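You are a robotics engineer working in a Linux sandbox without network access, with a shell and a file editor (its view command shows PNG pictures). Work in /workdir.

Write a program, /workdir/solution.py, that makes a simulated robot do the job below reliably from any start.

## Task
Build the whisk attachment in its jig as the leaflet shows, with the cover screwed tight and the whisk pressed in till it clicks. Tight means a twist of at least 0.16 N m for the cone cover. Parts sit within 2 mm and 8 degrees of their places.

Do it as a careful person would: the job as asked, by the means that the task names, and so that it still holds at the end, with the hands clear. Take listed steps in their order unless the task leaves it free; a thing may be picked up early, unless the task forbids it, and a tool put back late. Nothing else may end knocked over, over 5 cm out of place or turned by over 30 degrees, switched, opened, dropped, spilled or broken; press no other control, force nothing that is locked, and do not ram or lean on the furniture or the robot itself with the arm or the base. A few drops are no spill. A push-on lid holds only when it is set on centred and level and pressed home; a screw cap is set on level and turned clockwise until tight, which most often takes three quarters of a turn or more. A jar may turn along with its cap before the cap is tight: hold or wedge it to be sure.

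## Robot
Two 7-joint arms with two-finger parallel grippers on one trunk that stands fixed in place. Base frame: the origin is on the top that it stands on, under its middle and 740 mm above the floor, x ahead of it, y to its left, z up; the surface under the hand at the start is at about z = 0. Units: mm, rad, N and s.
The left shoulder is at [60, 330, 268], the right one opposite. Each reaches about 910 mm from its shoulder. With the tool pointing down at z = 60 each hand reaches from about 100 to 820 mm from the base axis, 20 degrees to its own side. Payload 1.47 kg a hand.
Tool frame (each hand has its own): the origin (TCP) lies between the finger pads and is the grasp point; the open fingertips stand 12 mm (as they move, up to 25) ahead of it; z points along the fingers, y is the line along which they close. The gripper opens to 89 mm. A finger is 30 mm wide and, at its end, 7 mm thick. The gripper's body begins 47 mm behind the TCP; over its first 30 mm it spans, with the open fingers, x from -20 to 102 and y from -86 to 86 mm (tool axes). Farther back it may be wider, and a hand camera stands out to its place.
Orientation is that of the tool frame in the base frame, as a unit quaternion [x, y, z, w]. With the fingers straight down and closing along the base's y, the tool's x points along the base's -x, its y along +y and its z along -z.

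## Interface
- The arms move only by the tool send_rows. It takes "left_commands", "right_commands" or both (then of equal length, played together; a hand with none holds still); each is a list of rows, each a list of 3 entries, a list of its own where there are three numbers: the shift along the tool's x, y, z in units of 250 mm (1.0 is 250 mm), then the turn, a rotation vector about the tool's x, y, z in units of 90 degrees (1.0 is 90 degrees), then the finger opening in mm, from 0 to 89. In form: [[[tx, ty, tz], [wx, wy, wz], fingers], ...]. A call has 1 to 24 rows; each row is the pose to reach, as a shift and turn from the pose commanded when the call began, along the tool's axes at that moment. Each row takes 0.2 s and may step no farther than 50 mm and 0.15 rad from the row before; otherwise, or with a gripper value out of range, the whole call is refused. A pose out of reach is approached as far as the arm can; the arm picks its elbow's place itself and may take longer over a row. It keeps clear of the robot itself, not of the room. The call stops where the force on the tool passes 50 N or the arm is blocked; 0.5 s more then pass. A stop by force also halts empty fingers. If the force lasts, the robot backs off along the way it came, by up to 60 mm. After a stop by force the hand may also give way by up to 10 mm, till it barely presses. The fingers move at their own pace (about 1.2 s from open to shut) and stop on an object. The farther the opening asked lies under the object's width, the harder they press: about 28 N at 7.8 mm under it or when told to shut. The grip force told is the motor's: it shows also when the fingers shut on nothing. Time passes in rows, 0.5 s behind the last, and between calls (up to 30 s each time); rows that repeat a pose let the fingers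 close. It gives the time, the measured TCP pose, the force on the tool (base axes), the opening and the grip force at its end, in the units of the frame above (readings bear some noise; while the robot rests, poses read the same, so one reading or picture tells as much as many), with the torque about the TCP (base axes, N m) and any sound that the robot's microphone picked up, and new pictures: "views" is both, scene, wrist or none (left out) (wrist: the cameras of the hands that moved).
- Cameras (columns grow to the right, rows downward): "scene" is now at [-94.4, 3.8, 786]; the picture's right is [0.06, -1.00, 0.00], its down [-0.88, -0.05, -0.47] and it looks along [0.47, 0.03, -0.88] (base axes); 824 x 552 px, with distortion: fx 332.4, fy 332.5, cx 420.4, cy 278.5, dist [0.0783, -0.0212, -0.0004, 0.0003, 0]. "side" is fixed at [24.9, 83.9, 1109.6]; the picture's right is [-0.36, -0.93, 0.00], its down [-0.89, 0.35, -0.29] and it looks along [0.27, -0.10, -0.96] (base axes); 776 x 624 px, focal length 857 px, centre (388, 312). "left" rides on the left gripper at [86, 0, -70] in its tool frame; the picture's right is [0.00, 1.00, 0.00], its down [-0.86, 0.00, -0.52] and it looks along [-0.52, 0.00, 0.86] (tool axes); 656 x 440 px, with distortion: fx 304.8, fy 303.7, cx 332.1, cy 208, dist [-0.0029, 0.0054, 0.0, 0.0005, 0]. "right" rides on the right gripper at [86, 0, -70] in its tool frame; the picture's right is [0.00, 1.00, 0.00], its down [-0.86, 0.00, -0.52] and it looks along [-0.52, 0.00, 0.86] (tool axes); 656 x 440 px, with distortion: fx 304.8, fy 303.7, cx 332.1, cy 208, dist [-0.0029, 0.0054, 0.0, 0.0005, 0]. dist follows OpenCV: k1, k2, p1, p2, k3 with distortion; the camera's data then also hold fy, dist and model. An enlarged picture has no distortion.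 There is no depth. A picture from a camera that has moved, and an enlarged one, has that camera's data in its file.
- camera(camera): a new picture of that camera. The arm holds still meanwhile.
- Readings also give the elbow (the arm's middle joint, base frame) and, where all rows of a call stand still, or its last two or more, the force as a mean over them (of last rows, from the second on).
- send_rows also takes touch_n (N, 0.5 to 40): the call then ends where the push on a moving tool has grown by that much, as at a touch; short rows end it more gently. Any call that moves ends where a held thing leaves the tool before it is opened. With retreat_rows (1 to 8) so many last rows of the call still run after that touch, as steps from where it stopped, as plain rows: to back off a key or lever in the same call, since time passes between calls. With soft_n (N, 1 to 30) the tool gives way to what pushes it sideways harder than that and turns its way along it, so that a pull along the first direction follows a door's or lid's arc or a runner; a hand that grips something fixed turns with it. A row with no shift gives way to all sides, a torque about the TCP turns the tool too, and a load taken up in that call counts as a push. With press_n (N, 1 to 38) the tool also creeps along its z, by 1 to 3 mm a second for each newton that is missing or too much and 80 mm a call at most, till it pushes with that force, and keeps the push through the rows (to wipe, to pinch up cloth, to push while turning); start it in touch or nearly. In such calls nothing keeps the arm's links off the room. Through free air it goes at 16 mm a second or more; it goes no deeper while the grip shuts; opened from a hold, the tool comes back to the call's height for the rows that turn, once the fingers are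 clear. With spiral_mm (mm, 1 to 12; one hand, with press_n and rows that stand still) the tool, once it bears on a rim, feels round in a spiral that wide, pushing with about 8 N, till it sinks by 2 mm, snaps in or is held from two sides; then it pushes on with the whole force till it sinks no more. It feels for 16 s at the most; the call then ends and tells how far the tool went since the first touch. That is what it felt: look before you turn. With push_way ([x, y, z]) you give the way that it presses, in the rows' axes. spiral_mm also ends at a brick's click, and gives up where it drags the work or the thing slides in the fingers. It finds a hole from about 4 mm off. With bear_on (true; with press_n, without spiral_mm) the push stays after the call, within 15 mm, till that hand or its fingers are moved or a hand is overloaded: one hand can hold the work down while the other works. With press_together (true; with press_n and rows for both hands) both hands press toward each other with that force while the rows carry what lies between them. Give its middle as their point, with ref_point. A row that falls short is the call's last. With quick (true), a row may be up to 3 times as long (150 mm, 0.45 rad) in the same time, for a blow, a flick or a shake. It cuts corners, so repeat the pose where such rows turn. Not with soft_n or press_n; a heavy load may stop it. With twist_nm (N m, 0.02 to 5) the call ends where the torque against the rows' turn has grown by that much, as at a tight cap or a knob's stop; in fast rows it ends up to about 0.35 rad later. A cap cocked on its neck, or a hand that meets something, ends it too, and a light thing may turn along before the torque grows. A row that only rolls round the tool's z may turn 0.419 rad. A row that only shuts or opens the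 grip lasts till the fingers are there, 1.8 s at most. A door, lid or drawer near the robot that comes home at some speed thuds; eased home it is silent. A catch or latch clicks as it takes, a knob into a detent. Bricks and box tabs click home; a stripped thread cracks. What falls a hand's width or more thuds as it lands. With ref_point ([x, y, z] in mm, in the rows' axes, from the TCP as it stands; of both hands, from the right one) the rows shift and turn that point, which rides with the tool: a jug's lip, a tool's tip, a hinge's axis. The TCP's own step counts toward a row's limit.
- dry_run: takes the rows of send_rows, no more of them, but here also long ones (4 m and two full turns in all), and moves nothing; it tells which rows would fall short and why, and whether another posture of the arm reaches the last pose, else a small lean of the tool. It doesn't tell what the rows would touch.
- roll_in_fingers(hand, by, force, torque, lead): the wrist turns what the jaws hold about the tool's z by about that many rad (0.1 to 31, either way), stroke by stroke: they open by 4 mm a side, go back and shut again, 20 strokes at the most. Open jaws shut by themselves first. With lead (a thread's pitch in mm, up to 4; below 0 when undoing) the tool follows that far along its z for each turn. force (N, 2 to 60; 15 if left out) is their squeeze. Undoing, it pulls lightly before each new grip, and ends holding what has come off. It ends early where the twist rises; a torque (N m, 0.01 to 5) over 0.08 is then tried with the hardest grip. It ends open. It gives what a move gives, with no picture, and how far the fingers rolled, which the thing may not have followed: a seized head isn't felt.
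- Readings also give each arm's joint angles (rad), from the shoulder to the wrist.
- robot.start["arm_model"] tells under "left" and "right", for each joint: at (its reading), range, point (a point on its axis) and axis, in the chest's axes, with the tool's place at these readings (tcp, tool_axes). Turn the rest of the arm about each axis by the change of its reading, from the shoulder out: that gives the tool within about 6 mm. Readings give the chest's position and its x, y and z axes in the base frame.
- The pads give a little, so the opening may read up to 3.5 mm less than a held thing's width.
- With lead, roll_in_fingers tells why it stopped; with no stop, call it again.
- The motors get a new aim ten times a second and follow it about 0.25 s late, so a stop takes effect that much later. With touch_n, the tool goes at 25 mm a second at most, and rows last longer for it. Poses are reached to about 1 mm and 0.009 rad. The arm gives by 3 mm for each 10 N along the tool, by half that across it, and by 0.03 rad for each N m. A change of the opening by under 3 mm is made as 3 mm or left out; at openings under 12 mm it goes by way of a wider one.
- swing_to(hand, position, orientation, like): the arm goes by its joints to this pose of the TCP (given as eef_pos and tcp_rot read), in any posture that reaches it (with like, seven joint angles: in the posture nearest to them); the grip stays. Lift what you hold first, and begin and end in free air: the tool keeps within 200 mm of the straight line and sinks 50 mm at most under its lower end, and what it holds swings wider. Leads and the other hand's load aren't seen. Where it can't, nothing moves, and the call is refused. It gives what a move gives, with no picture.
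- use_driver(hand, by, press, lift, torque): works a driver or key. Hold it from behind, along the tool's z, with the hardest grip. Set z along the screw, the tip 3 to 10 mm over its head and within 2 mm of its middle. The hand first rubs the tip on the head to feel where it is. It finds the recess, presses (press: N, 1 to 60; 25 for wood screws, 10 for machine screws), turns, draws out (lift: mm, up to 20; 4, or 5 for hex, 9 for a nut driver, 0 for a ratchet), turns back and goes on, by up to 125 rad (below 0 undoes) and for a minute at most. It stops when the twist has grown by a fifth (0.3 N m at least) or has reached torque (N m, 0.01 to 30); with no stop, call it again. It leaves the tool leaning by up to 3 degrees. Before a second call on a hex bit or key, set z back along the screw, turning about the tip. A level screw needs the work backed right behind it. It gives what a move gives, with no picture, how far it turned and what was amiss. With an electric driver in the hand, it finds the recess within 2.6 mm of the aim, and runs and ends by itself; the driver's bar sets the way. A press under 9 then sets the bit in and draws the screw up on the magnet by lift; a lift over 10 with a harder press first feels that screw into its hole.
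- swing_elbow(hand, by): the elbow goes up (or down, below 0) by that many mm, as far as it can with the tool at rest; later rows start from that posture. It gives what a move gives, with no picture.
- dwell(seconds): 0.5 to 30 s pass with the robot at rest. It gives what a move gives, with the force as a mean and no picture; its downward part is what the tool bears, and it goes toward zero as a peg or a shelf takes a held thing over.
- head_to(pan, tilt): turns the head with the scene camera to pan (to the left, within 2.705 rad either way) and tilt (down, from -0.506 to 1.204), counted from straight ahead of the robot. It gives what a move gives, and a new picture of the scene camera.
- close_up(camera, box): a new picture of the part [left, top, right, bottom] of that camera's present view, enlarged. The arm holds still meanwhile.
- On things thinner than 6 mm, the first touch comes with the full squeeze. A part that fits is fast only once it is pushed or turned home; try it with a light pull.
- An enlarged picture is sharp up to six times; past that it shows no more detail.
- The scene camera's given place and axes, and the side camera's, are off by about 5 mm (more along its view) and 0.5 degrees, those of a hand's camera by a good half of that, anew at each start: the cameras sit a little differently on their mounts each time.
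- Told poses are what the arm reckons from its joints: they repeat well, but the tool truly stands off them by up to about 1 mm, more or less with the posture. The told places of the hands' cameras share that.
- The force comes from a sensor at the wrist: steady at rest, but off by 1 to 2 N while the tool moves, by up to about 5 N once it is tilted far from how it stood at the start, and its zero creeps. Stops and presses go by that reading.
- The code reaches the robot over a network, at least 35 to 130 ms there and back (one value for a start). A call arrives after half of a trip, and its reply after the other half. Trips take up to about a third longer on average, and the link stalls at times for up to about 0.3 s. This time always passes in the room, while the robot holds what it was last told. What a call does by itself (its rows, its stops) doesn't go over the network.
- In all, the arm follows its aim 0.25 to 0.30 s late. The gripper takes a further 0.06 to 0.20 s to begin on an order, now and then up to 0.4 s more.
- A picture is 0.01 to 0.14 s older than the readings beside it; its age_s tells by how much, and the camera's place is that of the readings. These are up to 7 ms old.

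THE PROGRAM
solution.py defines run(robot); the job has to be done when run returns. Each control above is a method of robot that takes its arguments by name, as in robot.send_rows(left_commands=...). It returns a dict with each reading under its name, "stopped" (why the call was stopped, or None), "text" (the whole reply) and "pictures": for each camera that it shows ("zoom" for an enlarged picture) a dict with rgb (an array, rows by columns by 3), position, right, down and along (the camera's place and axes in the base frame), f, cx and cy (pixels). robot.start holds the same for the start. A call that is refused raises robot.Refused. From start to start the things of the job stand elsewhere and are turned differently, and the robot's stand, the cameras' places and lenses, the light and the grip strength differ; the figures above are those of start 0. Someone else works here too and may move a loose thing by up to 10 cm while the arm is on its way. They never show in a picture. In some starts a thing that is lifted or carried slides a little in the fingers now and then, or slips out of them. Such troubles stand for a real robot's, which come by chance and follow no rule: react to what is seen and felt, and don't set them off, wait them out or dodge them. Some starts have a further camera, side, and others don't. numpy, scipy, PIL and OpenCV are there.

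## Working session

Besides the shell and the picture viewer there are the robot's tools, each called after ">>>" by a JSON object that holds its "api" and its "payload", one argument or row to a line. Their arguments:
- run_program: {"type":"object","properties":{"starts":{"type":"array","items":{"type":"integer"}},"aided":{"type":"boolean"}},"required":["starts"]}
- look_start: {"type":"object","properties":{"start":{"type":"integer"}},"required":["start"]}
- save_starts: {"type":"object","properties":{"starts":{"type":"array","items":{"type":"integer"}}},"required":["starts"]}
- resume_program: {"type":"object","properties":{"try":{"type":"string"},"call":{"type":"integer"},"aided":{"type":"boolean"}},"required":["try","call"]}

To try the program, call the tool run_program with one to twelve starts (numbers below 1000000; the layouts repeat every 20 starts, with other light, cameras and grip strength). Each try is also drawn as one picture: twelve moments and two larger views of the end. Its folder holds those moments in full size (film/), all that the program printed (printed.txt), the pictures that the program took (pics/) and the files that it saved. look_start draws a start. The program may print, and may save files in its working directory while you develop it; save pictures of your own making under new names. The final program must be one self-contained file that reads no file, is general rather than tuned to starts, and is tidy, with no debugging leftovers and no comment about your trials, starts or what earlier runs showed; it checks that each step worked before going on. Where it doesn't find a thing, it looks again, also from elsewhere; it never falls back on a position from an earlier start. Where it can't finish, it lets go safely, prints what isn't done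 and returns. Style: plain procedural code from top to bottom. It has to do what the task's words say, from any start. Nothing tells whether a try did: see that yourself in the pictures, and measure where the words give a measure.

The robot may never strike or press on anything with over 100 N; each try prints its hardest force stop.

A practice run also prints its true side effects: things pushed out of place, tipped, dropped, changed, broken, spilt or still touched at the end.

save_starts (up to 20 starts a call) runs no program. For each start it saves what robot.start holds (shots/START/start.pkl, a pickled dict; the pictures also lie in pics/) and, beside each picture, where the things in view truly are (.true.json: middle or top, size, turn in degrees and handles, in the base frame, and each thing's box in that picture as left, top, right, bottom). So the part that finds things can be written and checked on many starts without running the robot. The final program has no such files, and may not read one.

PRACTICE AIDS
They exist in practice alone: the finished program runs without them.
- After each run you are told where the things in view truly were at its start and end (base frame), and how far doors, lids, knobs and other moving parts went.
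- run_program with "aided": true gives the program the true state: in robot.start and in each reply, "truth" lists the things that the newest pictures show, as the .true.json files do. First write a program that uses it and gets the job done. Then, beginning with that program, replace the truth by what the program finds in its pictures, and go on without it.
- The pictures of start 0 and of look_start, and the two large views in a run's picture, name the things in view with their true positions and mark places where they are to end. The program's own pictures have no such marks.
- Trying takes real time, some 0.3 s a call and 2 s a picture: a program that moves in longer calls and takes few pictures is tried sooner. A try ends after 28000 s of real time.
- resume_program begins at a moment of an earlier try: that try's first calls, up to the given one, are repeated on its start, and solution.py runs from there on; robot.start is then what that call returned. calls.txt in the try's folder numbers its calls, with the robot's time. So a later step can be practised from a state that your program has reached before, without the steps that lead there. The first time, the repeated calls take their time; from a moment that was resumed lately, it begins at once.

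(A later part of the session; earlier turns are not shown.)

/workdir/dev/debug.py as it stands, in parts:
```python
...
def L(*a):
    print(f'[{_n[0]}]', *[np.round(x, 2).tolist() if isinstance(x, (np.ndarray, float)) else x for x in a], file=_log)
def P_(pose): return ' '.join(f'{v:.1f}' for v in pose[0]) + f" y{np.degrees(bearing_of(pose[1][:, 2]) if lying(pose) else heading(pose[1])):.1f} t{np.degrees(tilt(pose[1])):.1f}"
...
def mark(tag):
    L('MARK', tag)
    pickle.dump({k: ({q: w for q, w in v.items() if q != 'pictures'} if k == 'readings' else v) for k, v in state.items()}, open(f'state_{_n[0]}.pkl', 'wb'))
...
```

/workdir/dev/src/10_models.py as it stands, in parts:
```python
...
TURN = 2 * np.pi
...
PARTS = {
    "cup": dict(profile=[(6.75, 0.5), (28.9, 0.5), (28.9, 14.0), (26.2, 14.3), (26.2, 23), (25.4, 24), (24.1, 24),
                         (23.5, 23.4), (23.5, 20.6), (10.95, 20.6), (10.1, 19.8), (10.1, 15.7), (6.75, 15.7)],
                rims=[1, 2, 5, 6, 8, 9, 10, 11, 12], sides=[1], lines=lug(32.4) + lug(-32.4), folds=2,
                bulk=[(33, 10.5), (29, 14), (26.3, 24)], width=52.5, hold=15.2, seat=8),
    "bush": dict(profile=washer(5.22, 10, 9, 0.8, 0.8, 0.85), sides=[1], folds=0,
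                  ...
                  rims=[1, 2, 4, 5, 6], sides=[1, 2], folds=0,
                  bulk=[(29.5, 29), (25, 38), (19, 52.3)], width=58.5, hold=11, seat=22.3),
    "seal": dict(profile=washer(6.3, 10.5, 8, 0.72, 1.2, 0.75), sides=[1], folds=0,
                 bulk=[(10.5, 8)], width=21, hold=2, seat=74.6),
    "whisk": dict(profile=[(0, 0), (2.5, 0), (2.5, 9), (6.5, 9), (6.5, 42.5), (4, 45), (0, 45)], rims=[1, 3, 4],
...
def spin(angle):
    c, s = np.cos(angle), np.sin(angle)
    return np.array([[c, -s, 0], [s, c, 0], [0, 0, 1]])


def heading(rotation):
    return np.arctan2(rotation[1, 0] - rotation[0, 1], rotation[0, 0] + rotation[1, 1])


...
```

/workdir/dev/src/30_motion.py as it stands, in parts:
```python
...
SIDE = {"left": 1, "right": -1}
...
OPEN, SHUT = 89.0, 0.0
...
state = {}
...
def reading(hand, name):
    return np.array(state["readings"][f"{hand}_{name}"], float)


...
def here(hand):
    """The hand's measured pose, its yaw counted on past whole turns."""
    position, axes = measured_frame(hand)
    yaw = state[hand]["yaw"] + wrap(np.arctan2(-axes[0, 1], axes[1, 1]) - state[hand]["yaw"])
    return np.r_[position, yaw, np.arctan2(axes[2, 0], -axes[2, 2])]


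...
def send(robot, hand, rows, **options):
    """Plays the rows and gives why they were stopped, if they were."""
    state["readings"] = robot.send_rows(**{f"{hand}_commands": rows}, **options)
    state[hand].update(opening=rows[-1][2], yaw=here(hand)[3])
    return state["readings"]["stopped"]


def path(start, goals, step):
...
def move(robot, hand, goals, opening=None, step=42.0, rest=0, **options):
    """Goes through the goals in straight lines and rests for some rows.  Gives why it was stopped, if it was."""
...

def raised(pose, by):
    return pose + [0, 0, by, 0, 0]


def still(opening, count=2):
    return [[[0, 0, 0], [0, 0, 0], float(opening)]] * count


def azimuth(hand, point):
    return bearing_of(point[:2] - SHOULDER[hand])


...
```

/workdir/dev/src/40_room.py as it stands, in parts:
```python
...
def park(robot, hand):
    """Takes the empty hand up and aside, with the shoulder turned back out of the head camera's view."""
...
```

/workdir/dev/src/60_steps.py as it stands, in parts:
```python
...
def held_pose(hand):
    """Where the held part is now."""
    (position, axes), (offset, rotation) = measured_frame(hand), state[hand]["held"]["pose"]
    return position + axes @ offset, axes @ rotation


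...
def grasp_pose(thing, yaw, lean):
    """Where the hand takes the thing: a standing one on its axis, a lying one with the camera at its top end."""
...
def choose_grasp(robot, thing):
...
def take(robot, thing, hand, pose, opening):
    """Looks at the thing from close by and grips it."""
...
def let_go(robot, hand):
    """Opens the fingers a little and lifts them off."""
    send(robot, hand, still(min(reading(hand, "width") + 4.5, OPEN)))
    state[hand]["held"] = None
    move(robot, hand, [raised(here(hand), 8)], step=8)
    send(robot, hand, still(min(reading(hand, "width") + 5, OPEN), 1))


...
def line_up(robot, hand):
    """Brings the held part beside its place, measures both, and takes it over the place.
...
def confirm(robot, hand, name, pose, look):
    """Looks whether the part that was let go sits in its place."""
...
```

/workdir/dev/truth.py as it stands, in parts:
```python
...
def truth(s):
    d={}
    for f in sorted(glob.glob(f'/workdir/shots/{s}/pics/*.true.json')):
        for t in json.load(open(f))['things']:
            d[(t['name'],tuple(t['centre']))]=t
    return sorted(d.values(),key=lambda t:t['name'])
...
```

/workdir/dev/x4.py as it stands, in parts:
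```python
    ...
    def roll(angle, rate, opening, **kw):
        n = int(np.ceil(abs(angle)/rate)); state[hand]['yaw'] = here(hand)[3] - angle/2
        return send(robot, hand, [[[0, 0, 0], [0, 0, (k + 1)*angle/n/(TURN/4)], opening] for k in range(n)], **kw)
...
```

```bash
cd /workdir && cat dev/src/60_steps.py dev/x3.py dev/x4.py
```

```text
# ---------------------------------------------------------------- taking things and putting them down


def held_pose(hand):
    """Where the held part is now."""
    (position, axes), (offset, rotation) = measured_frame(hand), state[hand]["held"]["pose"]
    return position + axes @ offset, axes @ rotation


def note_held(hand, name, pose):
    position, axes = measured_frame(hand)
    state[hand]["held"] = dict(name=name, pose=((pose[0] - position) @ axes, axes.T @ pose[1]))


def carrying(hand, position, yaw, lean):
    """The hand's pose that brings the middle of the held part's underside to position."""
    pose = np.array([0, 0, 0, yaw, lean])
    return np.r_[position - tool_axes(pose) @ state[hand]["held"]["pose"][0], yaw, lean]


def upright_lean(hand):
    """The lean at which the held part stands upright."""
    axis = state[hand]["held"]["pose"][1][:, 2]
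    return np.arctan2(axis[0], -axis[2])


def grasp_pose(thing, yaw, lean):
    """Where the hand takes the thing: a standing one on its axis, a lying one with the camera at its top end."""
    part, pose = PARTS[thing["name"]], np.array([0, 0, 0, yaw, lean])
    tip = tip_reach(part["width"])
    if lying(thing["pose"]):
        point, aside = along(thing["pose"], part["hold"]) - [0, 0, 8], 0.0
    else:
        point, aside = along(thing["pose"], part["hold"]), np.clip(-30 * lean, -13, 10)
    pose[:3] = point - tool_axes(pose) @ [aside, 0, tip]
    return raised(pose, max(0, 1.6 - hand_points(pose, part["width"])[:, 2].min()))


def grasp_choices(thing):
    """(cost, clearance, hand, pose, opening) for the ways to take the thing, the best first."""
    part, blocks, choices = PARTS[thing["name"]], obstacles(but=thing), []
    spot = along(thing["pose"], part["hold"])
    blocks = blocks[gaps(spot[None], blocks)[0] < 260]
    for hand in SIDE:
        if lying(thing["pose"]):
            yaws = wrist_yaws(hand, spot, bearing_of(-thing["pose"][1][:, 2]), TURN)
        else:
            yaws = wrist_yaws(hand, spot, 0, TURN / 20)
        for lean, price in ((0, 0), (-0.2, 60), (-0.4, 65), (0.4, 70), (0.7, 80)):
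            for yaw in yaws:
                pose = grasp_pose(thing, yaw, lean)
                room = arm_room(hand, pose)
                if room < 0:
                    continue
                for opening, squeeze in ((part["width"] + 14, 0), (part["width"] + 7, 10)):
                    gap = min(clearance(hand_points(pose, width), blocks) for width in (opening, part["width"]))
                    cost = (price + squeeze + 4 * max(0, 10 - gap) + 500 * (gap < 1.5) + max(0, 40 - room)
                            + 4 * abs(yaw - easy_yaw(hand, state["jig"][0]))
                            + np.linalg.norm(spot[:2] - SHOULDER[hand]) / 25)
                    choices.append((cost, gap, hand, pose, opening))
    return sorted(choices, key=lambda choice: choice[0])


def easy_yaw(hand, point):
    return azimuth(hand, point) + SIDE[hand] * np.radians(75)


def choose_grasp(robot, thing):
    refused = []
    for _, gap, hand, pose, opening in grasp_choices(thing):
        if any(other == hand and np.abs(tried - pose)[3:].max() < 0.15 for other, tried in refused):
            continue
        if in_reach(robot, hand, pose, opening):
            return gap, hand, pose, opening
        refused.append((hand, pose))
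        if len(refused) > 40:
            break
    raise Trouble(f"no hand reaches the {thing['name']}")


def part_view(robot, hand, name, pose, margin):
    """A picture from the hand of the place where a part should be, with the other parts that may hide it."""
    part = PARTS[name]
    span = min(part["height"], 90)
    view = hand_view(robot, hand, along(pose, span / 2), part["radius"] + 0.3 * span + margin)
    view["solids"] = [(thing["name"], thing["pose"]) for thing in state["fitted"] if thing["pose"] is not pose
                      and np.linalg.norm(thing["pose"][0][:2] - pose[0][:2]) < 80]
    return view


def take(robot, thing, hand, pose, opening):
    """Looks at the thing from close by and grips it."""
    name, part = thing["name"], PARTS[thing["name"]]
    top = discs(name, thing["pose"])[:, 3].max()
    travel(robot, hand, raised(pose, top + 24 - hand_points(pose, opening)[:, 2].min()), opening)
    found, share = locate(part_view(robot, hand, name, thing["pose"], 14), name, thing["pose"], 12)
    if share < 0.5:
        raise Trouble(f"the {name} isn't where it was seen")
    yaw = pose[3] + (wrap(bearing_of(-found[1][:, 2]) - pose[3]) if lying(found) else 0)
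    thing["pose"] = found
    pose = grasp_pose(thing, yaw, pose[4])
    if clearance(hand_points(pose, opening), obstacles(but=thing)) < 0:
        raise Trouble(f"no room for the fingers at the {name}")
    near = raised(pose, min(top, pose[2] + 10) + 5 - hand_points(pose, opening)[:, 2].min())
    stopped = move(robot, hand, [near], step=20) or move(robot, hand, [pose], step=5, touch_n=4)
    if stopped and here(hand)[2] > pose[2] + 1.5:
        raise Trouble(f"the fingers met something on the way to the {name}")
    send(robot, hand, still(SHUT))
    if not part["width"] - 4 < reading(hand, "width") < 2 * part["radius"] + 2:
        let_go(robot, hand)
        raise Trouble(f"the fingers didn't shut on the {name}")
    position, axes = measured_frame(hand)
    centring = axes[:, 1] * ((position - along(found, part["hold"])) @ axes[:, 1])
    note_held(hand, name, (found[0] + centring, found[1]))
    state["loose"] = [other for other in state["loose"] if other is not thing]


def let_go(robot, hand):
    """Opens the fingers a little and lifts them off."""
    send(robot, hand, still(min(reading(hand, "width") + 4.5, OPEN)))
    state[hand]["held"] = None
    move(robot, hand, [raised(here(hand), 8)], step=8)
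    send(robot, hand, still(min(reading(hand, "width") + 5, OPEN), 1))


def check_held(robot, hand):
    """Measures how the part sits in the fingers."""
    name, guess = state[hand]["held"]["name"], held_pose(hand)
    view = part_view(robot, hand, name, guess, 6)
    view["solids"] = []
    pose, share = locate(view, name, guess, 4, any_turn=PARTS[name]["folds"] > 8, rise=2, lean=0.03)
    if share < 0.45:
        raise Trouble(f"the {name} has shifted in the fingers")
    note_held(hand, name, pose)


# ---------------------------------------------------------------- fitting the parts


def last_fitted(name):
    return [thing for thing in state["fitted"] if thing["name"] == name][-1]


def measure_fitted(robot, hand, things):
    """Measures anew, in one picture, where these fitted parts are."""
    name, pose = things[0]["name"], things[0]["pose"]
    view = hand_view(robot, hand, np.r_[state["jig"][0][:2], along(pose, PARTS[name]["height"] * 0.7)[2]], 34)
    for thing in things:
        view["solids"] = [(other["name"], other["pose"]) for other in state["fitted"] if other is not thing]
        view["solids"].append((state[hand]["held"]["name"], held_pose(hand)))
        guess = (np.r_[thing["pose"][0][:2], PARTS[thing["name"]]["seat"]], spin(heading(thing["pose"][1])))
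        pose, share = locate(view, thing["name"], guess, 3, rise=1.5)
        if share < 0.35:
            raise Trouble(f"the fitted {thing['name']} isn't in its place")
        thing["pose"] = pose


def mates(name):
    """The fitted parts that a part's place is told from."""
    names = {"bush": ["cup"], "sun pinion": ["bush"], "carrier": ["bush"], "planet": ["sun pinion", "carrier"],
             "ring gear": ["planet"], "spindle": ["planet"]}.get(name, ["spindle"])
    return [thing for thing in state["fitted"] if thing["name"] in names]


def mean_angle(angles, folds):
    return np.angle(np.exp(1j * folds * np.array(angles)).sum()) / folds


def place_of(hand, name):
    """Where the part goes: the middle of its underside, and the heading it needs (None, if any will do)."""
    jig, seat = state[hand]["jig"], PARTS[name]["seat"]
    if name == "cup":
        return np.r_[jig[0][:2], seat], heading(jig[1]) + TURN / 4
    poses = [thing["pose"] for thing in mates(name)]
    if name == "planet":
        sun, carrier = poses
        taken = [thing["pose"][0][:2] for thing in state["fitted"] if thing["name"] == "planet"]
        pins = [(carrier[0] + carrier[1] @ spot)[:2] for spot in PIN_SPOTS]
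        pin = min((pin for pin in pins if all(np.linalg.norm(pin - spot) > 8 for spot in taken)),
                  key=lambda pin: abs(wrap(bearing_of(pin - carrier[0][:2]) - heading(jig[1]) - 1)))
        return np.r_[pin, seat], 2 * bearing_of(pin - sun[0][:2]) - heading(sun[1]) + TURN / 24
    middle = np.mean([along(pose, PARTS[thing["name"]]["height"]) for pose, thing in zip(poses, mates(name))], 0)
    angles = [bearing_of(pose[0] - middle) for pose in poses]
    turn = None
    if name == "ring gear":
        turn = mean_angle([angle + (heading(pose[1]) - angle) / 3 for angle, pose in zip(angles, poses)], 36)
    if name == "spindle":
        turn = mean_angle(angles, 3)
    return np.r_[middle[:2], seat], turn


def fitting_yaw(hand, name, spot, turn, near):
    """The hand's yaw for fitting the held part, as near as can be to the given one."""
    if turn is None:
        return near
    now = heading(tool_axes([0, 0, 0, 0, upright_lean(hand)]) @ state[hand]["held"]["pose"][1])
    yaws = wrist_yaws(hand, spot, turn - now, TURN / PARTS[name]["folds"])
    if name == "planet":
        askew = np.abs(wrap(yaws - bearing_of(spot - last_fitted("carrier")["pose"][0]), TURN / 2))
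        yaws = yaws[np.abs(askew - np.radians(50)) <= np.radians(15.1)]
    return yaws[np.abs(yaws - near).argmin()]


def stack_top():
    return max([PLATE_TOP + 8] + [discs(thing["name"], thing["pose"])[:, 3].max() for thing in state["fitted"]])


def line_up(robot, hand):
    """Brings the held part beside its place, measures both, and takes it over the place.
    Gives the hand's pose with the part seated, and the pose from which it looked."""
    name = state[hand]["held"]["name"]
    spot, turn = place_of(hand, name)
    yaw = easy_yaw(hand, spot) if name != "cover" else azimuth(hand, spot) + np.radians(168 * SIDE[hand] + 145)
    yaw = fitting_yaw(hand, name, spot, turn, yaw)
    back = spin(yaw) @ [max(35, PARTS[name]["radius"] + 16), 0, 0]
    look = carrying(hand, np.r_[spot[:2], stack_top() + 12] + back, yaw, 0)
    travel(robot, hand, look)
    check_held(robot, hand)
    if name != "cup":
        measure_fitted(robot, hand, mates(name))
    spot, turn = place_of(hand, name)
    lean = upright_lean(hand) if abs(upright_lean(hand)) > 0.06 else 0
    seated = carrying(hand, spot, fitting_yaw(hand, name, spot, turn, yaw), lean)
    over = raised(seated, stack_top() + 4 - spot[2])
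    stopped = move(robot, hand, [raised(over, 8), over], step=20, rest=2)
    if stopped:
        raise Trouble(stopped)
    return seated, look


def lower(robot, hand, seated):
    """Lowers the held part into its place, feeling for the way in where it catches."""
    part = PARTS[state[hand]["held"]["name"]]
    goal = raised(seated, part.get("release", part["seat"] - 1.5) - part["seat"])
    depth = raised(seated, part.get("release", part["seat"]) - part["seat"])[2] + 1.8
    move(robot, hand, [goal], step=3, touch_n=7)
    if here(hand)[2] > depth:
        send(robot, hand, still(SHUT, 4), press_n=8, spiral_mm=2)
        if here(hand)[2] > depth:
            move(robot, hand, [np.r_[here(hand)[:2], goal[2:]]], step=3, touch_n=7)
    if here(hand)[2] > depth:
        raise Trouble(f"the {state[hand]['held']['name']} doesn't go in")


def confirm(robot, hand, name, pose, look):
    """Looks whether the part that was let go sits in its place."""
    top = max(stack_top(), pose[0][2] + PARTS[name]["height"])
    above = np.r_[here(hand)[:2], max(look[2], top + 37), here(hand)[3], 0]
    move(robot, hand, [raised(here(hand), above[2] - here(hand)[2]), np.r_[look[:2], above[2:]]], step=25, rest=2)
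    found, share = locate(part_view(robot, hand, name, pose, 4), name, pose, 3, rise=3, lean=0.03)
    if share < 0.45 or abs(found[0][2] - pose[0][2] - 0.6) > 2.2 or tilt(found[1]) > 0.11:
        raise Trouble(f"the {name} doesn't sit in its place")
    state["fitted"].append(dict(name=name, pose=found))

NAMES = {'gearbox cup': 'cup', 'wide bush': 'bush', 'sun pinion': 'sun pinion', 'planet carrier': 'carrier', 'planet gear': 'planet', 'ring gear': 'ring gear', 'output spindle': 'spindle', 'spacer': 'spacer', 'spindle bearing': 'bearing', 'cone cover': 'cover', 'splash seal': 'seal', 'balloon whisk': 'whisk'}
def survey(robot):
    T = robot.camera(camera='scene')['truth']
    if state['jig'] is None:
        h = [t for t in robot.start['truth'] if t['name'] == 'whisk holder'][0]; R = spin(np.radians(h['yaw'] + 90))
        state['jig'] = (np.r_[(h['centre'] + R @ [-70, 200, 0])[:2], 8], R)
        state['furniture'] = slab((np.array(h['centre']), R), 60, 130, 16)
    state['loose'] = []
    for t in T:
        if t['name'] in NAMES and (np.linalg.norm((t['centre'] - state['jig'][0])[:2]) > 25 or t['name'] == 'balloon whisk'):
            n = NAMES[t['name']]; R = spin(np.radians(t['yaw'])) @ Rotation.from_rotvec([0, np.radians(t['tilt']), 0]).as_matrix()
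            if t['tilt'] < 5: R = np.eye(3)
            elif n != 'whisk': L('lying', t)
            state['loose'].append(dict(name=n, pose=(t['centre'] - R[:, 2]*PARTS[n]['height']/2, R)))
def run(robot):
    begin(robot)
    for hand in SIDE: park(robot, hand)
    survey(robot)
    for hand in SIDE:
        calibrate(robot, hand, state['jig']); L('mount', state[hand]['mount']*[1,1,1,1e3,1e3,1e3], P_(state[hand]['jig'])); park(robot, hand)
    resumed(robot)
def resumed(robot):
    state['readings'] = robot.dwell(seconds=0.5)
    tries = 0
    while tries < 3:
        name = ORDER[len(state['fitted'])]; mark(name)
        if name == 'seal': return
        try:
            survey(robot)
            thing = [t for t in state['loose'] if t['name'] == name][0]
            if lying(thing['pose']): return
            gap, hand, pose, opening = choose_grasp(robot, thing)
            take(robot, thing, hand, pose, opening)
            seated, look = line_up(robot, hand)
            L('over err', (here(hand) - seated)*[1,1,1,57,57])
            if name == 'cover':
                move(robot, hand, [seated], step=3, touch_n=5); L('underside', P_(held_pose(hand))); state['hand'] = hand; mark('cover on'); return
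            lower(robot, hand, seated); L('underside', P_(held_pose(hand)))
            pose = held_pose(hand); pose = (np.r_[pose[0][:2], PARTS[name]['seat']], spin(heading(pose[1])))
            let_go(robot, hand)
            confirm(robot, hand, name, pose, look)
            park(robot, hand); tries = 0
        except Trouble as e:
            L('TROUBLE', e); tries += 1
            if state[hand]['held'] and reading(hand, 'width') > 5 and 'left the tool' not in str(e): return
            if 'sit in' in str(e): return
            state[hand]['held'] = None
            park(robot, hand)

NAMES = {'gearbox cup': 'cup', 'wide bush': 'bush', 'sun pinion': 'sun pinion', 'planet carrier': 'carrier', 'planet gear': 'planet', 'ring gear': 'ring gear', 'output spindle': 'spindle', 'spacer': 'spacer', 'spindle bearing': 'bearing', 'cone cover': 'cover', 'splash seal': 'seal', 'balloon whisk': 'whisk'}
def survey(robot):
    T = robot.camera(camera='scene')['truth']
    if state['jig'] is None:
        h = [t for t in robot.start['truth'] if t['name'] == 'whisk holder'][0]; R = spin(np.radians(h['yaw'] + 90))
        state['jig'] = (np.r_[(h['centre'] + R @ [-70, 200, 0])[:2], 8], R)
        state['furniture'] = slab((np.array(h['centre']), R), 60, 130, 16)
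    state['loose'] = []
    for t in T:
        if t['name'] in NAMES and (np.linalg.norm((t['centre'] - state['jig'][0])[:2]) > 25 or t['name'] == 'balloon whisk'):
            n = NAMES[t['name']]; R = spin(np.radians(t['yaw'])) @ Rotation.from_rotvec([0, np.radians(t['tilt']), 0]).as_matrix()
            if t['tilt'] < 5: R = np.eye(3)
            elif n != 'whisk': L('lying', t)
            state['loose'].append(dict(name=n, pose=(t['centre'] - R[:, 2]*PARTS[n]['height']/2, R)))
def run(robot):
    begin(robot)
    for hand in SIDE: park(robot, hand)
    survey(robot)
    for hand in SIDE:
        calibrate(robot, hand, state['jig']); L('mount', state[hand]['mount']*[1,1,1,1e3,1e3,1e3], P_(state[hand]['jig'])); park(robot, hand)
    resumed(robot)
def resumed(robot):
    state['readings'] = robot.dwell(seconds=0.5); hand = state['hand']
    def roll(angle, rate, opening, **kw):
        n = int(np.ceil(abs(angle)/rate)); state[hand]['yaw'] = here(hand)[3] - angle/2
        return send(robot, hand, [[[0, 0, 0], [0, 0, (k + 1)*angle/n/(TURN/4)], opening] for k in range(n)], **kw)
    t = time.time()
    for k in range(2):
        roll(5.0, 0.4, 0, press_n=5, twist_nm=0.15); L(reading(hand, 'joint angles')[6], time.time() - t)
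        send(robot, hand, still(66, 1)); roll(-5.0, 0.41, 66); send(robot, hand, still(0, 1))
    roll(1.8, 0.4, 0, press_n=5, twist_nm=0.15); L(time.time() - t)
    for k in range(16):
        roll(0.1, 0.05, 0, press_n=5)
        if 'crack' in state['readings']['text'] or reading(hand, 'wrist_torque')[2] > 1.6: break
    L(time.time() - t)
```

```bash
cd /workdir && cat dev/debug.py dev/build.py dev/mock.py dev/lg.sh dev/mont.py dev/truth.py dev/kin.py; ls runs runs/015_start18 runs/018*; cat runs/018*/printed.txt | cut -c1-260 | tail -40
```

```text
# ======== dev wrapper
import pickle, time, base64
_log = open('log.txt', 'w', buffering=1); _n = [0]; _rec = []
def L(*a):
    print(f'[{_n[0]}]', *[np.round(x, 2).tolist() if isinstance(x, (np.ndarray, float)) else x for x in a], file=_log)
def P_(pose): return ' '.join(f'{v:.1f}' for v in pose[0]) + f" y{np.degrees(bearing_of(pose[1][:, 2]) if lying(pose) else heading(pose[1])):.1f} t{np.degrees(tilt(pose[1])):.1f}"
class _Rob:
    def __init__(s, r): s._r = r; s.start = r.start; s.Refused = r.Refused
    def __getattr__(s, k):
        def f(**kw):
            _n[0] += 1
            r = getattr(s._r, k)(**kw)
            if k == 'dry_run': L('dry', r['text'][:260].replace('hand would fall short','').replace('no clear posture reaches the last pose from here','NP'))
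            elif k not in ('close_up', 'camera'):
                h = kw.get('hand') or ('left' if 'left_commands' in kw else 'right')
                extra = [l for l in r['text'].split('\n') if not l.startswith(('time_s', 'left_', 'right_', 'chest', 'head pan')) and 'joints allow' not in l]
                extra = ' | '.join(extra).replace("the force on the tool changed by as much as was asked; the commanded pose now lies on the row's line, as far along as the tool got", 'TOUCH')
                m = measured_pose_of(r, h)
                L(k[:4], h[0], r['time_s'], *r[h + '_eef_pos'], m, 'F', *r[h + '_wrist_force'], 'T', r[h + '_wrist_torque'][2], 'w', r[h + '_width'], ' '.join(f'{a[:5]}={b}' for a, b in kw.items() if isinstance(b, (int, float))), extra)
                if 'truth' in r and r['truth']: s.truth = r['truth']
            elif 'truth' in r: s.truth = r['truth']
            return r
        return f
def measured_pose_of(r, h):
    a = Rotation.from_quat(r[h + '_tcp_rot']).as_matrix()
    return f"y{np.degrees(np.arctan2(-a[0,1],a[1,1])):.1f} l{np.degrees(np.arctan2(a[2,0],-a[2,2])):.1f}"
_make_view = make_view
def make_view(picture, position=None):
    v = _make_view(picture, position); v['call'] = _n[0]; return v
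_fit = fit; _k = [0]
def fit(view, name, pose, *a, **k):
    out, share = _fit(view, name, pose, *a, **k)
    if view.get('quiet'): return out, share
    _k[0] += 1
    L('  fit', _k[0], name, P_(out), 's', float(share))
    im = view['rgb'][:, :, ::-1].copy()
    e = seen_edges(view, name, out)
    if len(e):
        for u, v in project(view, e[:, :3] @ out[1].T + out[0]): cv2.circle(im, (int(u * 8), int(v * 8)), 6, (0, 255, 0), -1, cv2.LINE_AA, 3)
    cv2.putText(im, f'{_k[0]} c{_n[0]} {name} {share:.2f}', (100, 20), 0, 0.6, (0, 255, 255), 2)
    cv2.imwrite(f'fit{_k[0]:03d}.jpg', im)
    _rec.append(dict(k=_k[0], name=name, pose=pose, out=out, share=share, a=a, kw=k, view={q: view[q] for q in ('eye', 'axes', 'focal', 'centre', 'call')}))
    return out, share
def mark(tag):
    L('MARK', tag)
    pickle.dump({k: ({q: w for q, w in v.items() if q != 'pictures'} if k == 'readings' else v) for k, v in state.items()}, open(f'state_{_n[0]}.pkl', 'wb'))
_run = run
def run(robot):
    r = _Rob(robot)
    try:
        if RESUME:
            state.update(pickle.loads(base64.b64decode(RESUME[1]))); _n[0] = RESUME[0]
            resumed(r)
        else:
            _run(r)
    finally:
        pickle.dump(_rec, open('fits.pkl', 'wb'))
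import sys,glob,base64
# build.py [extra.py ...] [--resume run call] [--final]
a=sys.argv[1:]
src=''.join(open(f).read() for f in sorted(glob.glob('/workdir/dev/src/*.py')))
if '--final' in a:
    open('/workdir/solution.py','w').write(src.rstrip()+'\n'); sys.exit()
res='None'
if '--resume' in a:
    i=a.index('--resume'); run,call=a[i+1],int(a[i+2]); del a[i:i+3]
    res=repr((call,base64.b64encode(open(glob.glob(f'/workdir/runs/{run}*')[0]+f'/state_{call}.pkl','rb').read()).decode()))
open('/workdir/solution.py','w').write(src+''.join(open(f).read() for f in a)+f'\nRESUME = {res}\n'+open('/workdir/dev/debug.py').read())
# kinematic mock: perfect moves, blank pictures, fits return their guess. usage: mock.py START
import sys,os,pickle,numpy as np,json
from scipy.spatial.transform import Rotation as Ro
sys.path.insert(0,'/workdir/dev'); from truth import truth
S=int(sys.argv[1]); os.makedirs('/workdir/tmp/mock',exist_ok=True); os.chdir('/workdir/tmp/mock')
g={'__name__':'sol'}; exec(compile(open('/workdir/solution.py').read(),'/workdir/solution.py','exec'),g)
class R:
    class Refused(Exception): pass
    def __init__(s):
        s.start=pickle.load(open(f'/workdir/shots/{S}/start.pkl','rb')); s.start['truth']=truth(S); s.r=dict(s.start); s.r['text']=''
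    def rep(s,dt=0.1): s.r['time_s']=round(s.r['time_s']+dt,1); return dict(s.r)
    def send_rows(s,**k):
        h='left' if 'left_commands' in k else 'right'; rows=k[h+'_commands']; assert 1<=len(rows)<=24
        p,q=np.zeros(3),Ro.identity()
        for t,w,f in rows:
            t=np.array(t)*250; w=Ro.from_rotvec(np.array(w)*np.pi/2); d=(q.inv()*w).as_rotvec()
            assert np.linalg.norm(t-p)<=50,('step',t-p); assert np.linalg.norm(d)<=0.15 or (np.linalg.norm(d[:2])<1e-6 and abs(d[2])<=.419),('turn',d); assert 0<=f<=89; p,q=t,w
        A=Ro.from_quat(s.r[h+'_tcp_rot']); s.r[h+'_eef_pos']=np.round(s.r[h+'_eef_pos']+A.apply(p),1).tolist(); s.r[h+'_tcp_rot']=(A*q).as_quat().tolist()
        if f>0: s.r[h+'_width']=round(f,1)
        elif g['state'][h]['opening']>0: s.r[h+'_width']=round(g['PARTS'][g['_last'][0]]['width'],1)
        return s.rep(len(rows)*.2+.5)
    def swing_to(s,hand,position,orientation,like): s.r[hand+'_joint angles']=like; s.r[hand+'_eef_pos']=position; s.r[hand+'_tcp_rot']=orientation; return s.rep(2)
    def dry_run(s,**k): return dict(text='ok')
    def close_up(s,camera,box): return dict(s.rep(),pictures=dict(zoom=dict(s.start['pictures'][camera],rgb=np.zeros((44,66,3),np.uint8))))
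    def __getattr__(s,k): return lambda **kw: s.rep()
g['_last']=[None]
def same(view,name,pose,*a,**k):
    g['_last'][0]=name
    if name!='jig': g['seen_edges'](view,name,pose)
    return pose,1.0
g['locate']=g['fit']=same
def cal(robot,hand,jig): g['state'][hand]['jig']=jig
g['calibrate']=cal
if os.path.exists('/workdir/dev/mock_extra.py'): exec(open('/workdir/dev/mock_extra.py').read())
g['run'](R())
#!/bin/bash
# lg.sh RUN [from-call] [to-call] : compact log; ALL=1 shows plain moves too
f=$(ls -d /workdir/runs/$1*)/log.txt
awk -v a=${2:-0} -v b=${3:-9999} '{n=substr($1,2)+0; if(n>=a&&n<=b) print}' $f | if [ -n "$ALL" ]; then cat; else grep -v "fit .* jig" | grep -v -E "^\[[0-9]+\] send .* w [0-9.]+ *$" | grep -v -E "touch=4 *$"; fi | cut -c1-${W:-230}
import sys,glob,cv2,numpy as np,os
run=glob.glob(f'/workdir/runs/{sys.argv[1]}*')[0]; ks=[]
for a in sys.argv[2:]:
    ks+=list(range(int(a.split('-')[0]),int(a.split('-')[1])+1)) if '-' in a else [a if a[0]=='p' else int(a)]
if os.path.exists('/workdir/tmp/m.jpg'): os.remove('/workdir/tmp/m.jpg')
W=400 if len(ks)>6 else 520; n=4 if len(ks)>6 else 3
ims=[cv2.imread(f'{run}/fit{k:03d}.jpg' if isinstance(k,int) else glob.glob(f'{run}/pics/{int(k[1:]):03d}_*.png')[0]) for k in ks]
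ims=[cv2.resize(i[:,(i.shape[1]-int(i.shape[0]*1.1))//2:][:,:int(i.shape[0]*1.1)],(W,int(W/1.1)),interpolation=cv2.INTER_AREA) for i in ims if i is not None]
n=min(n,len(ims))
while len(ims)%n: ims.append(ims[0]*0)
cv2.imwrite('/workdir/tmp/m.jpg',np.vstack([np.hstack(ims[k:k+n]) for k in range(0,len(ims),n)]),[1,90])
import json,glob
def truth(s):
    d={}
    for f in sorted(glob.glob(f'/workdir/shots/{s}/pics/*.true.json')):
        for t in json.load(open(f))['things']:
            d[(t['name'],tuple(t['centre']))]=t
    return sorted(d.values(),key=lambda t:t['name'])
if __name__=='__main__':
    for s in range(20):
        T=truth(s)
        print('==',s,len(T),'; '.join(f"{t['name'].split()[0][:4]}{t['name'].split()[-1][:4]} {int(t['centre'][0])},{int(t['centre'][1])},{int(t['centre'][2])}"+(f" y{int(t['yaw'])}" if t['name'] in('leaflet','balloon whisk','whisk holder') else '')+(f" T{t['tilt']}" if t['tilt'] else '') for t in T))
    import collections
    print(collections.Counter((t['name'],tuple(t['size'])) for s in range(20) for t in truth(s)))
import pickle,numpy as np
from scipy.spatial.transform import Rotation as Ro
from scipy.optimize import least_squares
M=pickle.load(open('/workdir/shots/0/start.pkl','rb'))['arm_model']
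def fk(q,h='right'):
    m=M[h]; R=np.eye(3); t=np.zeros(3); pts=[]
    for k in range(7):
        p=np.array(m['point'][k]); pts.append(R@p+t+[0,0,268])
        r=Ro.from_rotvec(np.array(m['axis'][k])*(q[k]-m['at'][k])).as_matrix()
        t=t+R@(p-r@p); R=R@r
    return R@m['tcp']+t+[0,0,268],R@np.array(m['tool_axes']).T,pts
def ik(pos,A,q1,q0,h='right'):
    def f(q):
        p,R,_=fk(np.r_[q1,q],h); return np.r_[p-pos,100*Ro.from_matrix(R@A.T).as_rotvec()]
    r=least_squares(f,q0[1:]); return np.r_[q1,r.x],r.cost
runs:
003_start0
004_start0
005_start0
006_start0
007_start0
008_start0
009_start0
010_start18
011_start18
012_start18
013_start18
014_start18
015_start18
016_start18
017_start18
018_start18

runs/015_start18:
calls.txt
film
film.png
fit001.jpg
fit002.jpg
fit003.jpg
fit004.jpg
fit005.jpg
fit006.jpg
fit007.jpg
fit008.jpg
fit009.jpg
fit010.jpg
fit011.jpg
fit012.jpg
fit013.jpg
fit014.jpg
fit015.jpg
fit016.jpg
fit017.jpg
fit018.jpg
fit019.jpg
fit020.jpg
fit021.jpg
fit022.jpg
fit023.jpg
fit024.jpg
fit025.jpg
fit026.jpg
fit027.jpg
fit028.jpg
fit029.jpg
fit030.jpg
fit031.jpg
fit032.jpg
fit033.jpg
fit034.jpg
fit035.jpg
fit036.jpg
fit037.jpg
fit038.jpg
fit039.jpg
fit040.jpg
fit041.jpg
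fit042.jpg
fit043.jpg
fit044.jpg
fit045.jpg
fit046.jpg
fit047.jpg
fit048.jpg
fit049.jpg
fit050.jpg
fit051.jpg
fits.pkl
log.txt
pics
printed.txt
solution.py
state_116.pkl
state_135.pkl
state_139.pkl
state_158.pkl
state_176.pkl
state_195.pkl
state_214.pkl
state_233.pkl
state_246.pkl
state_45.pkl
state_62.pkl
state_80.pkl
state_97.pkl

runs/018_start18:
calls.txt
film
film.png
fits.pkl
log.txt
printed.txt
solution.py
```

View /workdir/start0/pics/000_scene.png

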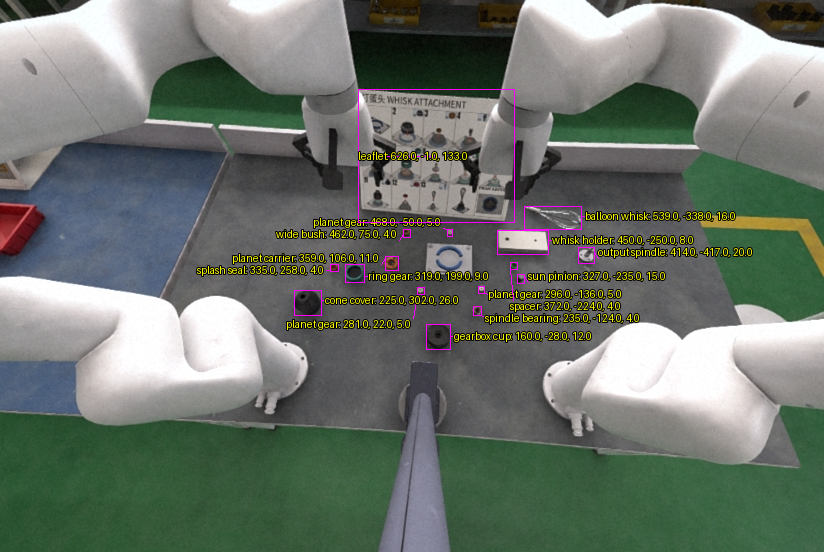

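```bash
cd /workdir && export OMP_NUM_THREADS=1
W=200 dev/lg.sh 018 | tail -32; python - <<'E'
import pickle,numpy as np
s=pickle.load(open('/workdir/runs/015_start18/state_246.pkl','rb'))
print(s['jig']); print([(t['name'],np.round(t['pose'][0],1)) for t in s['loose']+s['fitted']])
import sys; sys.path.insert(0,'dev')
from truth import truth
for S in range(20):
    for t in truth(S):
        if t['name']=='balloon whisk': print(S,t['centre'],t['size'],t['yaw'],t['tilt'], [k for k in t if k not in ('centre','size','yaw','tilt','name')])
m=pickle.load(open('shots/0/start.pkl','rb'))['arm_model']['right']; print(m['range'])
E
```

```text
[247] dwel r 371.7 329.8 -460.1 321.1 y-74.7 l0.0 F -0.5 0.3 0.3 T 0.01 w 88.8 secon=0.5 
[248] send l 375.2 380.1 1.0 59.4 y-19.5 l-0.1 F -2.2 -2.6 2.3 T 0.03 w 58.4 press=5 twist=0.15 
[248] -1.88 50.56
[252] send l 384.7 380.1 0.6 55.9 y-19.3 l0.2 F -3.9 1.0 4.7 T 0.03 w 58.4 press=5 twist=0.15 
[252] -1.88 133.62
[256] send l 392.6 380.9 0.2 53.5 y164.1 l-0.0 F -2.5 -0.6 4.4 T 0.04 w 58.8 press=5 twist=0.15 
[256] 185.59
[257] send l 393.7 380.9 0.1 53.5 y158.2 l0.0 F -2.8 -0.5 5.0 T 0.04 w 58.8 press=5 
[258] send l 394.6 380.9 0.0 53.4 y152.5 l0.0 F -2.5 -0.7 4.4 T 0.03 w 58.8 press=5 
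[259] send l 395.6 380.8 0.0 53.4 y147.0 l0.0 F -2.9 -0.8 4.4 T 0.05 w 58.8 press=5 
[260] send l 396.6 380.6 -0.1 53.3 y141.2 l0.0 F -2.6 -0.3 4.4 T 0.11 w 58.8 press=5 
[261] send l 397.6 380.5 -0.1 53.3 y135.6 l0.1 F -2.3 -0.8 4.7 T 0.17 w 58.8 press=5 
[262] send l 398.6 380.5 -0.2 53.3 y130.2 l0.2 F -2.7 -0.6 4.3 T 0.23 w 58.8 press=5 
[263] send l 399.6 380.4 -0.3 53.2 y124.5 l0.1 F -3.1 0.4 7.0 T 0.28 w 58.8 press=5 
[264] send l 400.6 380.5 -0.3 53.3 y118.8 l0.2 F -3.3 -1.2 4.2 T 0.34 w 58.8 press=5 
[265] send l 401.5 380.7 -0.8 53.0 y113.3 l0.5 F -3.2 -2.9 3.8 T 0.53 w 58.8 press=5 
[266] send l 402.5 380.1 -0.0 52.5 y107.8 l0.5 F -3.6 -1.4 4.5 T 0.58 w 58.4 press=5 
[267] send l 403.5 380.2 -1.3 52.2 y102.3 l0.4 F -3.6 -2.7 5.2 T 0.76 w 58.4 press=5 
[268] send l 404.5 379.9 -0.4 51.6 y95.9 l0.2 F -4.5 -1.1 5.8 T 0.5 w 58.8 press=5 
[269] send l 405.5 379.9 -0.0 51.3 y90.2 l0.1 F -3.9 -0.7 4.8 T 0.36 w 58.4 press=5 
[270] send l 406.5 379.7 -1.7 51.3 y85.4 l0.5 F -3.5 -4.5 3.0 T 0.76 w 58.4 press=5 
[271] send l 407.4 379.7 0.4 50.8 y79.0 l0.5 F -4.4 0.2 5.1 T 0.59 w 58.8 press=5 
[272] send l 408.4 379.5 -0.1 50.4 y73.1 l0.5 F -4.6 -0.8 4.4 T 0.38 w 58.4 press=5 
[272] 399.7
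(array([380.,   0.,   8.]), array([[ 1., -0.,  0.],
       [ 0.,  1.,  0.],
       [ 0.,  0.,  1.]]))
[('seal', array([282.,  61.,   0.])), ('whisk', array([ 286.7, -289.1,    5.3])), ('cup', array([379. ,   0.4,   9.2])), ('bush', array([3.799e+02, 2.000e-01, 2.400e+01])), ('sun pinion', array([380. ,   1.4,  17.7])), ('carrier', array([380.7,   1.3,  28.3])), ('planet', array([391.7,   7.6,  37.1])), ('planet', array([369.5,   9. ,  37.2])), ('planet', array([380. , -11.3,  37.3])), ('ring gear', array([380.2,   0.4,  29.1])), ('spindle', array([380.2,   1.3,  46.2])), ('spacer', array([381. ,   2.2,  53.5])), ('bearing', array([381.4,   1.7,  62.7]))]
0 [539.0, -338.0, 16.0] [47.0, 47.0, 159.0] 64.0 82 ['foot_top_z']
1 [459.0, -19.0, 15.0] [47.0, 47.0, 159.0] 106.0 83 ['foot_top_z', 'box']
2 [339.0, -204.0, 15.0] [47.0, 47.0, 159.0] 165.0 83 ['foot_top_z', 'box']
3 [322.0, 59.0, 21.0] [47.0, 47.0, 159.0] -180.0 87 ['foot_top_z', 'box']
4 [405.0, -142.0, 15.0] [47.0, 47.0, 159.0] 137.0 83 ['foot_top_z', 'box']
5 [342.0, -483.0, 15.0] [47.0, 47.0, 159.0] -177.0 83 ['foot_top_z', 'box']
6 [308.0, -145.0, 15.0] [47.0, 47.0, 159.0] -162.0 83 ['foot_top_z', 'box']
7 [343.0, -307.0, 15.0] [47.0, 47.0, 159.0] 20.0 83 ['foot_top_z', 'box']
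8 [490.0, -271.0, 16.0] [47.0, 47.0, 159.0] 71.0 82 ['foot_top_z', 'box']
9 [400.0, -467.0, 16.0] [47.0, 47.0, 159.0] 25.0 82 ['foot_top_z', 'box']
10 [399.0, -85.0, 15.0] [47.0, 47.0, 159.0] -103.0 83 ['foot_top_z', 'box']
11 [223.0, -182.0, 16.0] [47.0, 47.0, 159.0] -158.0 82 ['foot_top_z', 'box']
12 [282.0, -184.0, 17.0] [47.0, 47.0, 159.0] 153.0 85 ['foot_top_z', 'box']
13 [425.0, -67.0, 20.0] [47.0, 47.0, 159.0] 165.0 86 ['foot_top_z', 'box']
14 [389.0, -48.0, 15.0] [47.0, 47.0, 159.0] -2.0 83 ['foot_top_z', 'box']
15 [480.0, -424.0, 15.0] [47.0, 47.0, 159.0] 44.0 83 ['foot_top_z', 'box']
16 [267.0, -201.0, 16.0] [47.0, 47.0, 159.0] -156.0 82 ['foot_top_z', 'box']
17 [364.0, -8.0, 23.0] [47.0, 47.0, 159.0] 123.0 91 ['foot_top_z', 'box']
18 [265.0, -365.0, 15.0] [47.0, 47.0, 159.0] -106.0 83 ['foot_top_z', 'box']
19 [148.0, -229.0, 16.0] [47.0, 47.0, 159.0] -172.0 82 ['foot_top_z', 'box']
[[-3.05433, 3.05433], [-2.02458, 2.05949], [-3.05433, 3.05433], [-0.05236, 3.15905], [-3.05433, 3.05433], [-1.65806, 3.10669], [-3.05433, 3.05433]]
```

```bash
cd /workdir && export OMP_NUM_THREADS=1 && python - <<'E'
import re
p='dev/src/10_models.py'; s=open(p).read()
s=s.replace("width=58.5, hold=11, seat=22.3)","width=58.5, hold=11, seat=23.6)").replace("hold=2, seat=74.6","hold=2, seat=75.9")
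open(p,'w').write(s)
p='dev/src/30_motion.py'; s=open(p).read()
s=s.replace('''def raised(pose, by):''','''def roll(robot, hand, angle, rate, opening, **options):
    """Turns the hand clockwise about its own axis, rate rad a row.  Gives why it was stopped, if it was."""
    count = int(np.ceil(abs(angle) / rate))
    state[hand]["yaw"] = here(hand)[3] - angle / 2
    turns = np.linspace(0, angle / (TURN / 4), count + 1)[1:]
    return send(robot, hand, [[[0, 0, 0], [0, 0, turn], float(opening)] for turn in turns.tolist()], **options)


def raised(pose, by):''')
open(p,'w').write(s)
E
cat > dev/x5.py <<'E'
exec(open('/dev/null').read())
def run(robot): pass
def screw_cover(robot, hand, cover):
    spot = cover["pose"][0]
    start_yaw = azimuth(hand, spot) + np.radians(168 * SIDE[hand] + 145)
    turned, opening = 0.0, PARTS["cover"]["width"] + 9
    for _ in range(6):
        height = max(PARTS["cover"]["seat"], 29.7 - 3 * turned / TURN)
        cover["pose"] = (np.r_[spot[:2], height], np.eye(3))
        move(robot, hand, [grasp_pose(cover, here(hand)[3], 0)], opening, step=10, rest=1)
        roll(robot, hand, here(hand)[3] - start_yaw, 0.41, opening)
        zero = reading(hand, "wrist_torque")[2]
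        send(robot, hand, still(SHUT, 1))
        stopped = roll(robot, hand, *((5.0, 0.4) if turned < 6 else (3.5, 0.15)), SHUT, press_n=5, twist_nm=0.15)
        turned += start_yaw - here(hand)[3]
        L('turned', turned, zero, reading(hand, "wrist_torque"))
        for _ in range(5 if stopped else 0):
            if reading(hand, "wrist_torque")[2] - zero < 0.23:
                roll(robot, hand, 0.08, 0.04, SHUT, press_n=5)
        twist = reading(hand, "wrist_torque")[2] - zero
        send(robot, hand, still(opening, 1))
        if twist >= 0.23: return
def resumed(robot):
    state['readings'] = robot.dwell(seconds=0.5); hand = state['hand']
    pose = held_pose(hand); let_go(robot, hand)
    cover = dict(name='cover', pose=pose)
    screw_cover(robot, hand, cover)
    pose = (np.r_[pose[0][:2], 23.6], np.eye(3))
    look = here(hand) + np.r_[spin(here(hand)[3]) @ [45, 0, 0], 0, 0]
    confirm(robot, hand, 'cover', pose, look)
    mark('cover tight')
    park(robot, hand)
    thing = [t for t in state['loose'] if t['name'] == 'seal'][0]
    gap, hand, pose, opening = choose_grasp(robot, thing)
    take(robot, thing, hand, pose, opening)
    seated, look = line_up(robot, hand)
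    state['hand'] = hand; mark('seal over')
    move(robot, hand, [raised(seated, -1.5)], step=3, touch_n=3); L('underside', P_(held_pose(hand)))
    for n in (4, 8, 8):
        move(robot, hand, [raised(here(hand), -8)], step=1, touch_n=n); L('underside', P_(held_pose(hand)))
    move(robot, hand, [raised(here(hand), 4)], step=2)
    pose = held_pose(hand); pose = (np.r_[pose[0][:2], PARTS['seal']['seat']], spin(heading(pose[1])))
    let_go(robot, hand)
    confirm(robot, hand, 'seal', pose, look)
    park(robot, hand)
    mark('seal on')
    thing = [t for t in state['loose'] if t['name'] == 'whisk'][0]
    gap, hand, pose, opening = choose_grasp(robot, thing)
    take(robot, thing, hand, pose, opening)
    state['hand'] = hand; mark('whisk held')
E
sed -i 1d dev/x5.py; python dev/build.py dev/x5.py --resume 015 246 && python dev/mock.py 18; tail -30 tmp/mock/log.txt | cut -c1-160
```

```text
[247] dwel r 0.1 430.6 -169.3 252.9 y0.1 l0.0 F 0.0 0.0 0.0 T 0.0 w 88.8 secon=0.5 
[248] send l 1.0 436.1 227.6 321.7 y-0.0 l0.1 F 0.0 0.0 0.0 T 0.0 w 89.0  
[249] send l 1.7 436.1 227.6 329.7 y-0.0 l0.1 F 0.0 0.0 0.0 T 0.0 w 89.0  
[250] send l 2.4 436.1 227.6 329.7 y-0.0 l0.1 F 0.0 0.0 0.0 T 0.0 w 89.0  
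[251] send l 7.3 435.9 227.4 111.6 y-0.0 l0.0 F 0.0 0.0 0.0 T 0.0 w 67.5  
[252] send l 9.0 435.8 227.3 62.0 y-0.0 l0.0 F 0.0 0.0 0.0 T 0.0 w 67.5  
[253] send l 10.1 435.8 227.3 62.0 y-62.3 l0.0 F 0.0 0.0 0.0 T 0.0 w 67.5  Traceback (most recent call last):
  File "/workdir/dev/mock.py", line 35, in <module>
    g['run'](R())
    ~~~~~~~~^^^^^
  File "/workdir/solution.py", line 1028, in run
    resumed(r)
    ~~~~~~~^^^
  File "/workdir/solution.py", line 949, in resumed
    screw_cover(robot, hand, cover)
    ~~~~~~~~~~~^^^^^^^^^^^^^^^^^^^^
  File "/workdir/solution.py", line 935, in screw_cover
    send(robot, hand, still(SHUT, 1))
    ~~~~^^^^^^^^^^^^^^^^^^^^^^^^^^^^^
  File "/workdir/solution.py", line 411, in send
    state["readings"] = robot.send_rows(**{f"{hand}_commands": rows}, **options)
                        ~~~~~~~~~~~~~~~^^^^^^^^^^^^^^^^^^^^^^^^^^^^^^^^^^^^^^^^^
  File "/workdir/solution.py", line 987, in f
    r = getattr(s._r, k)(**kw)
  File "/workdir/dev/mock.py", line 20, in send_rows
    elif g['state'][h]['opening']>0: s.r[h+'_width']=round(g['PARTS'][g['_last'][0]]['width'],1)
                                                           ~~~~~~~~~~^^^^^^^^^^^^^^^
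KeyError: None
```

```bash
cd /workdir && export OMP_NUM_THREADS=1 && sed -i "s/g\['_last'\]=\[None\]/g['_last']=['cover']/" dev/mock.py && python dev/mock.py 18; tail -3 tmp/mock/log.txt | cut -c1-160
```

```text
[311] send l 109.1 278.8 -316.8 26.7 y74.0 l-0.0 F 0.0 0.0 0.0 T 0.0 w 27.0 touch=4 
[312] send l 110.0 278.8 -316.8 26.7 y74.0 l-0.0 F 0.0 0.0 0.0 T 0.0 w 13  
[312] MARK whisk held
```

>>> {"api": "resume_program", "payload": {
  "try": "015_start18",
  "call": 246
}}

```text
start 18: the program crashed; ended at 428 s after 34 calls; force stops 0; side effects: none; picture: runs/019_start18/film.png
truly, at the start (base frame, mm): gearbox cup middle [436.0, 118.0, 12.0], turned -160.0 degrees; wide bush middle [340.0, -185.0, 4.0], turned 43.0 degrees; sun pinion middle [456.0, -92.0, 15.0], turned -46.0 degrees; planet carrier middle [346.0, 117.0, 11.0], turned 64.0 degrees; planet gear middle [201.0, 77.0, 5.0], turned -55.0 degrees; planet gear middle [265.0, 22.0, 5.0], turned 112.0 degrees; planet gear middle [376.0, -123.0, 5.0], turned 91.0 degrees; ring gear middle [320.0, 397.0, 9.0], turned 143.0 degrees; output spindle middle [276.0, -100.0, 20.0], turned 86.0 degrees; spacer middle [230.0, -47.0, 4.0], turned -106.0 degrees; spindle bearing middle [490.0, -10.0, 4.0], turned -85.0 degrees; cone cover middle [298.0, 235.0, 26.0], turned -150.0 degrees; splash seal middle [282.0, 61.0, 4.0], turned 25.0 degrees; balloon whisk middle [265.0, -365.0, 15.0], turned -106.0 degrees; whisk holder middle [450.0, -200.0, 8.0], turned -90.0 degrees; leaflet middle [628.0, 17.0, 133.0], turned -89.0 degrees
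truly, at the end (base frame, mm): gearbox cup middle [380.0, 0.0, 20.0], turned -91.0 degrees; planet carrier middle [381.0, 0.0, 40.0], turned 56.0 degrees; planet gear middle [392.0, 6.0, 42.0], turned -32.0 degrees; planet gear middle [370.0, 8.0, 42.0], turned 91.0 degrees; ring gear middle [380.0, 0.0, 38.0], turned 138.0 degrees; output spindle middle [381.0, 0.0, 67.0], turned 56.0 degrees; cone cover middle [380.0, 0.0, 50.0], turned 87.0 degrees; splash seal middle [282.0, 61.0, 4.0], turned 21.0 degrees; balloon whisk middle [265.0, -365.0, 15.0], turned -106.0 degrees; whisk holder middle [450.0, -200.0, 8.0], turned -90.0 degrees; leaflet middle [628.0, 17.0, 133.0], turned -89.0 degrees
Traceback (most recent call last):
  File "solution.py", line 1028, in run
    resumed(r)
    ~~~~~~~^^^
  File "solution.py", line 957, in resumed
    take(robot, thing, hand, pose, opening)
    ~~~~^^^^^^^^^^^^^^^^^^^^^^^^^^^^^^^^^^^
  File "solution.py", line 781, in take
    raise Trouble(f"the fingers didn't shut on the {name}")
<run_path>.Trouble: the fingers didn't shut on the seal
```

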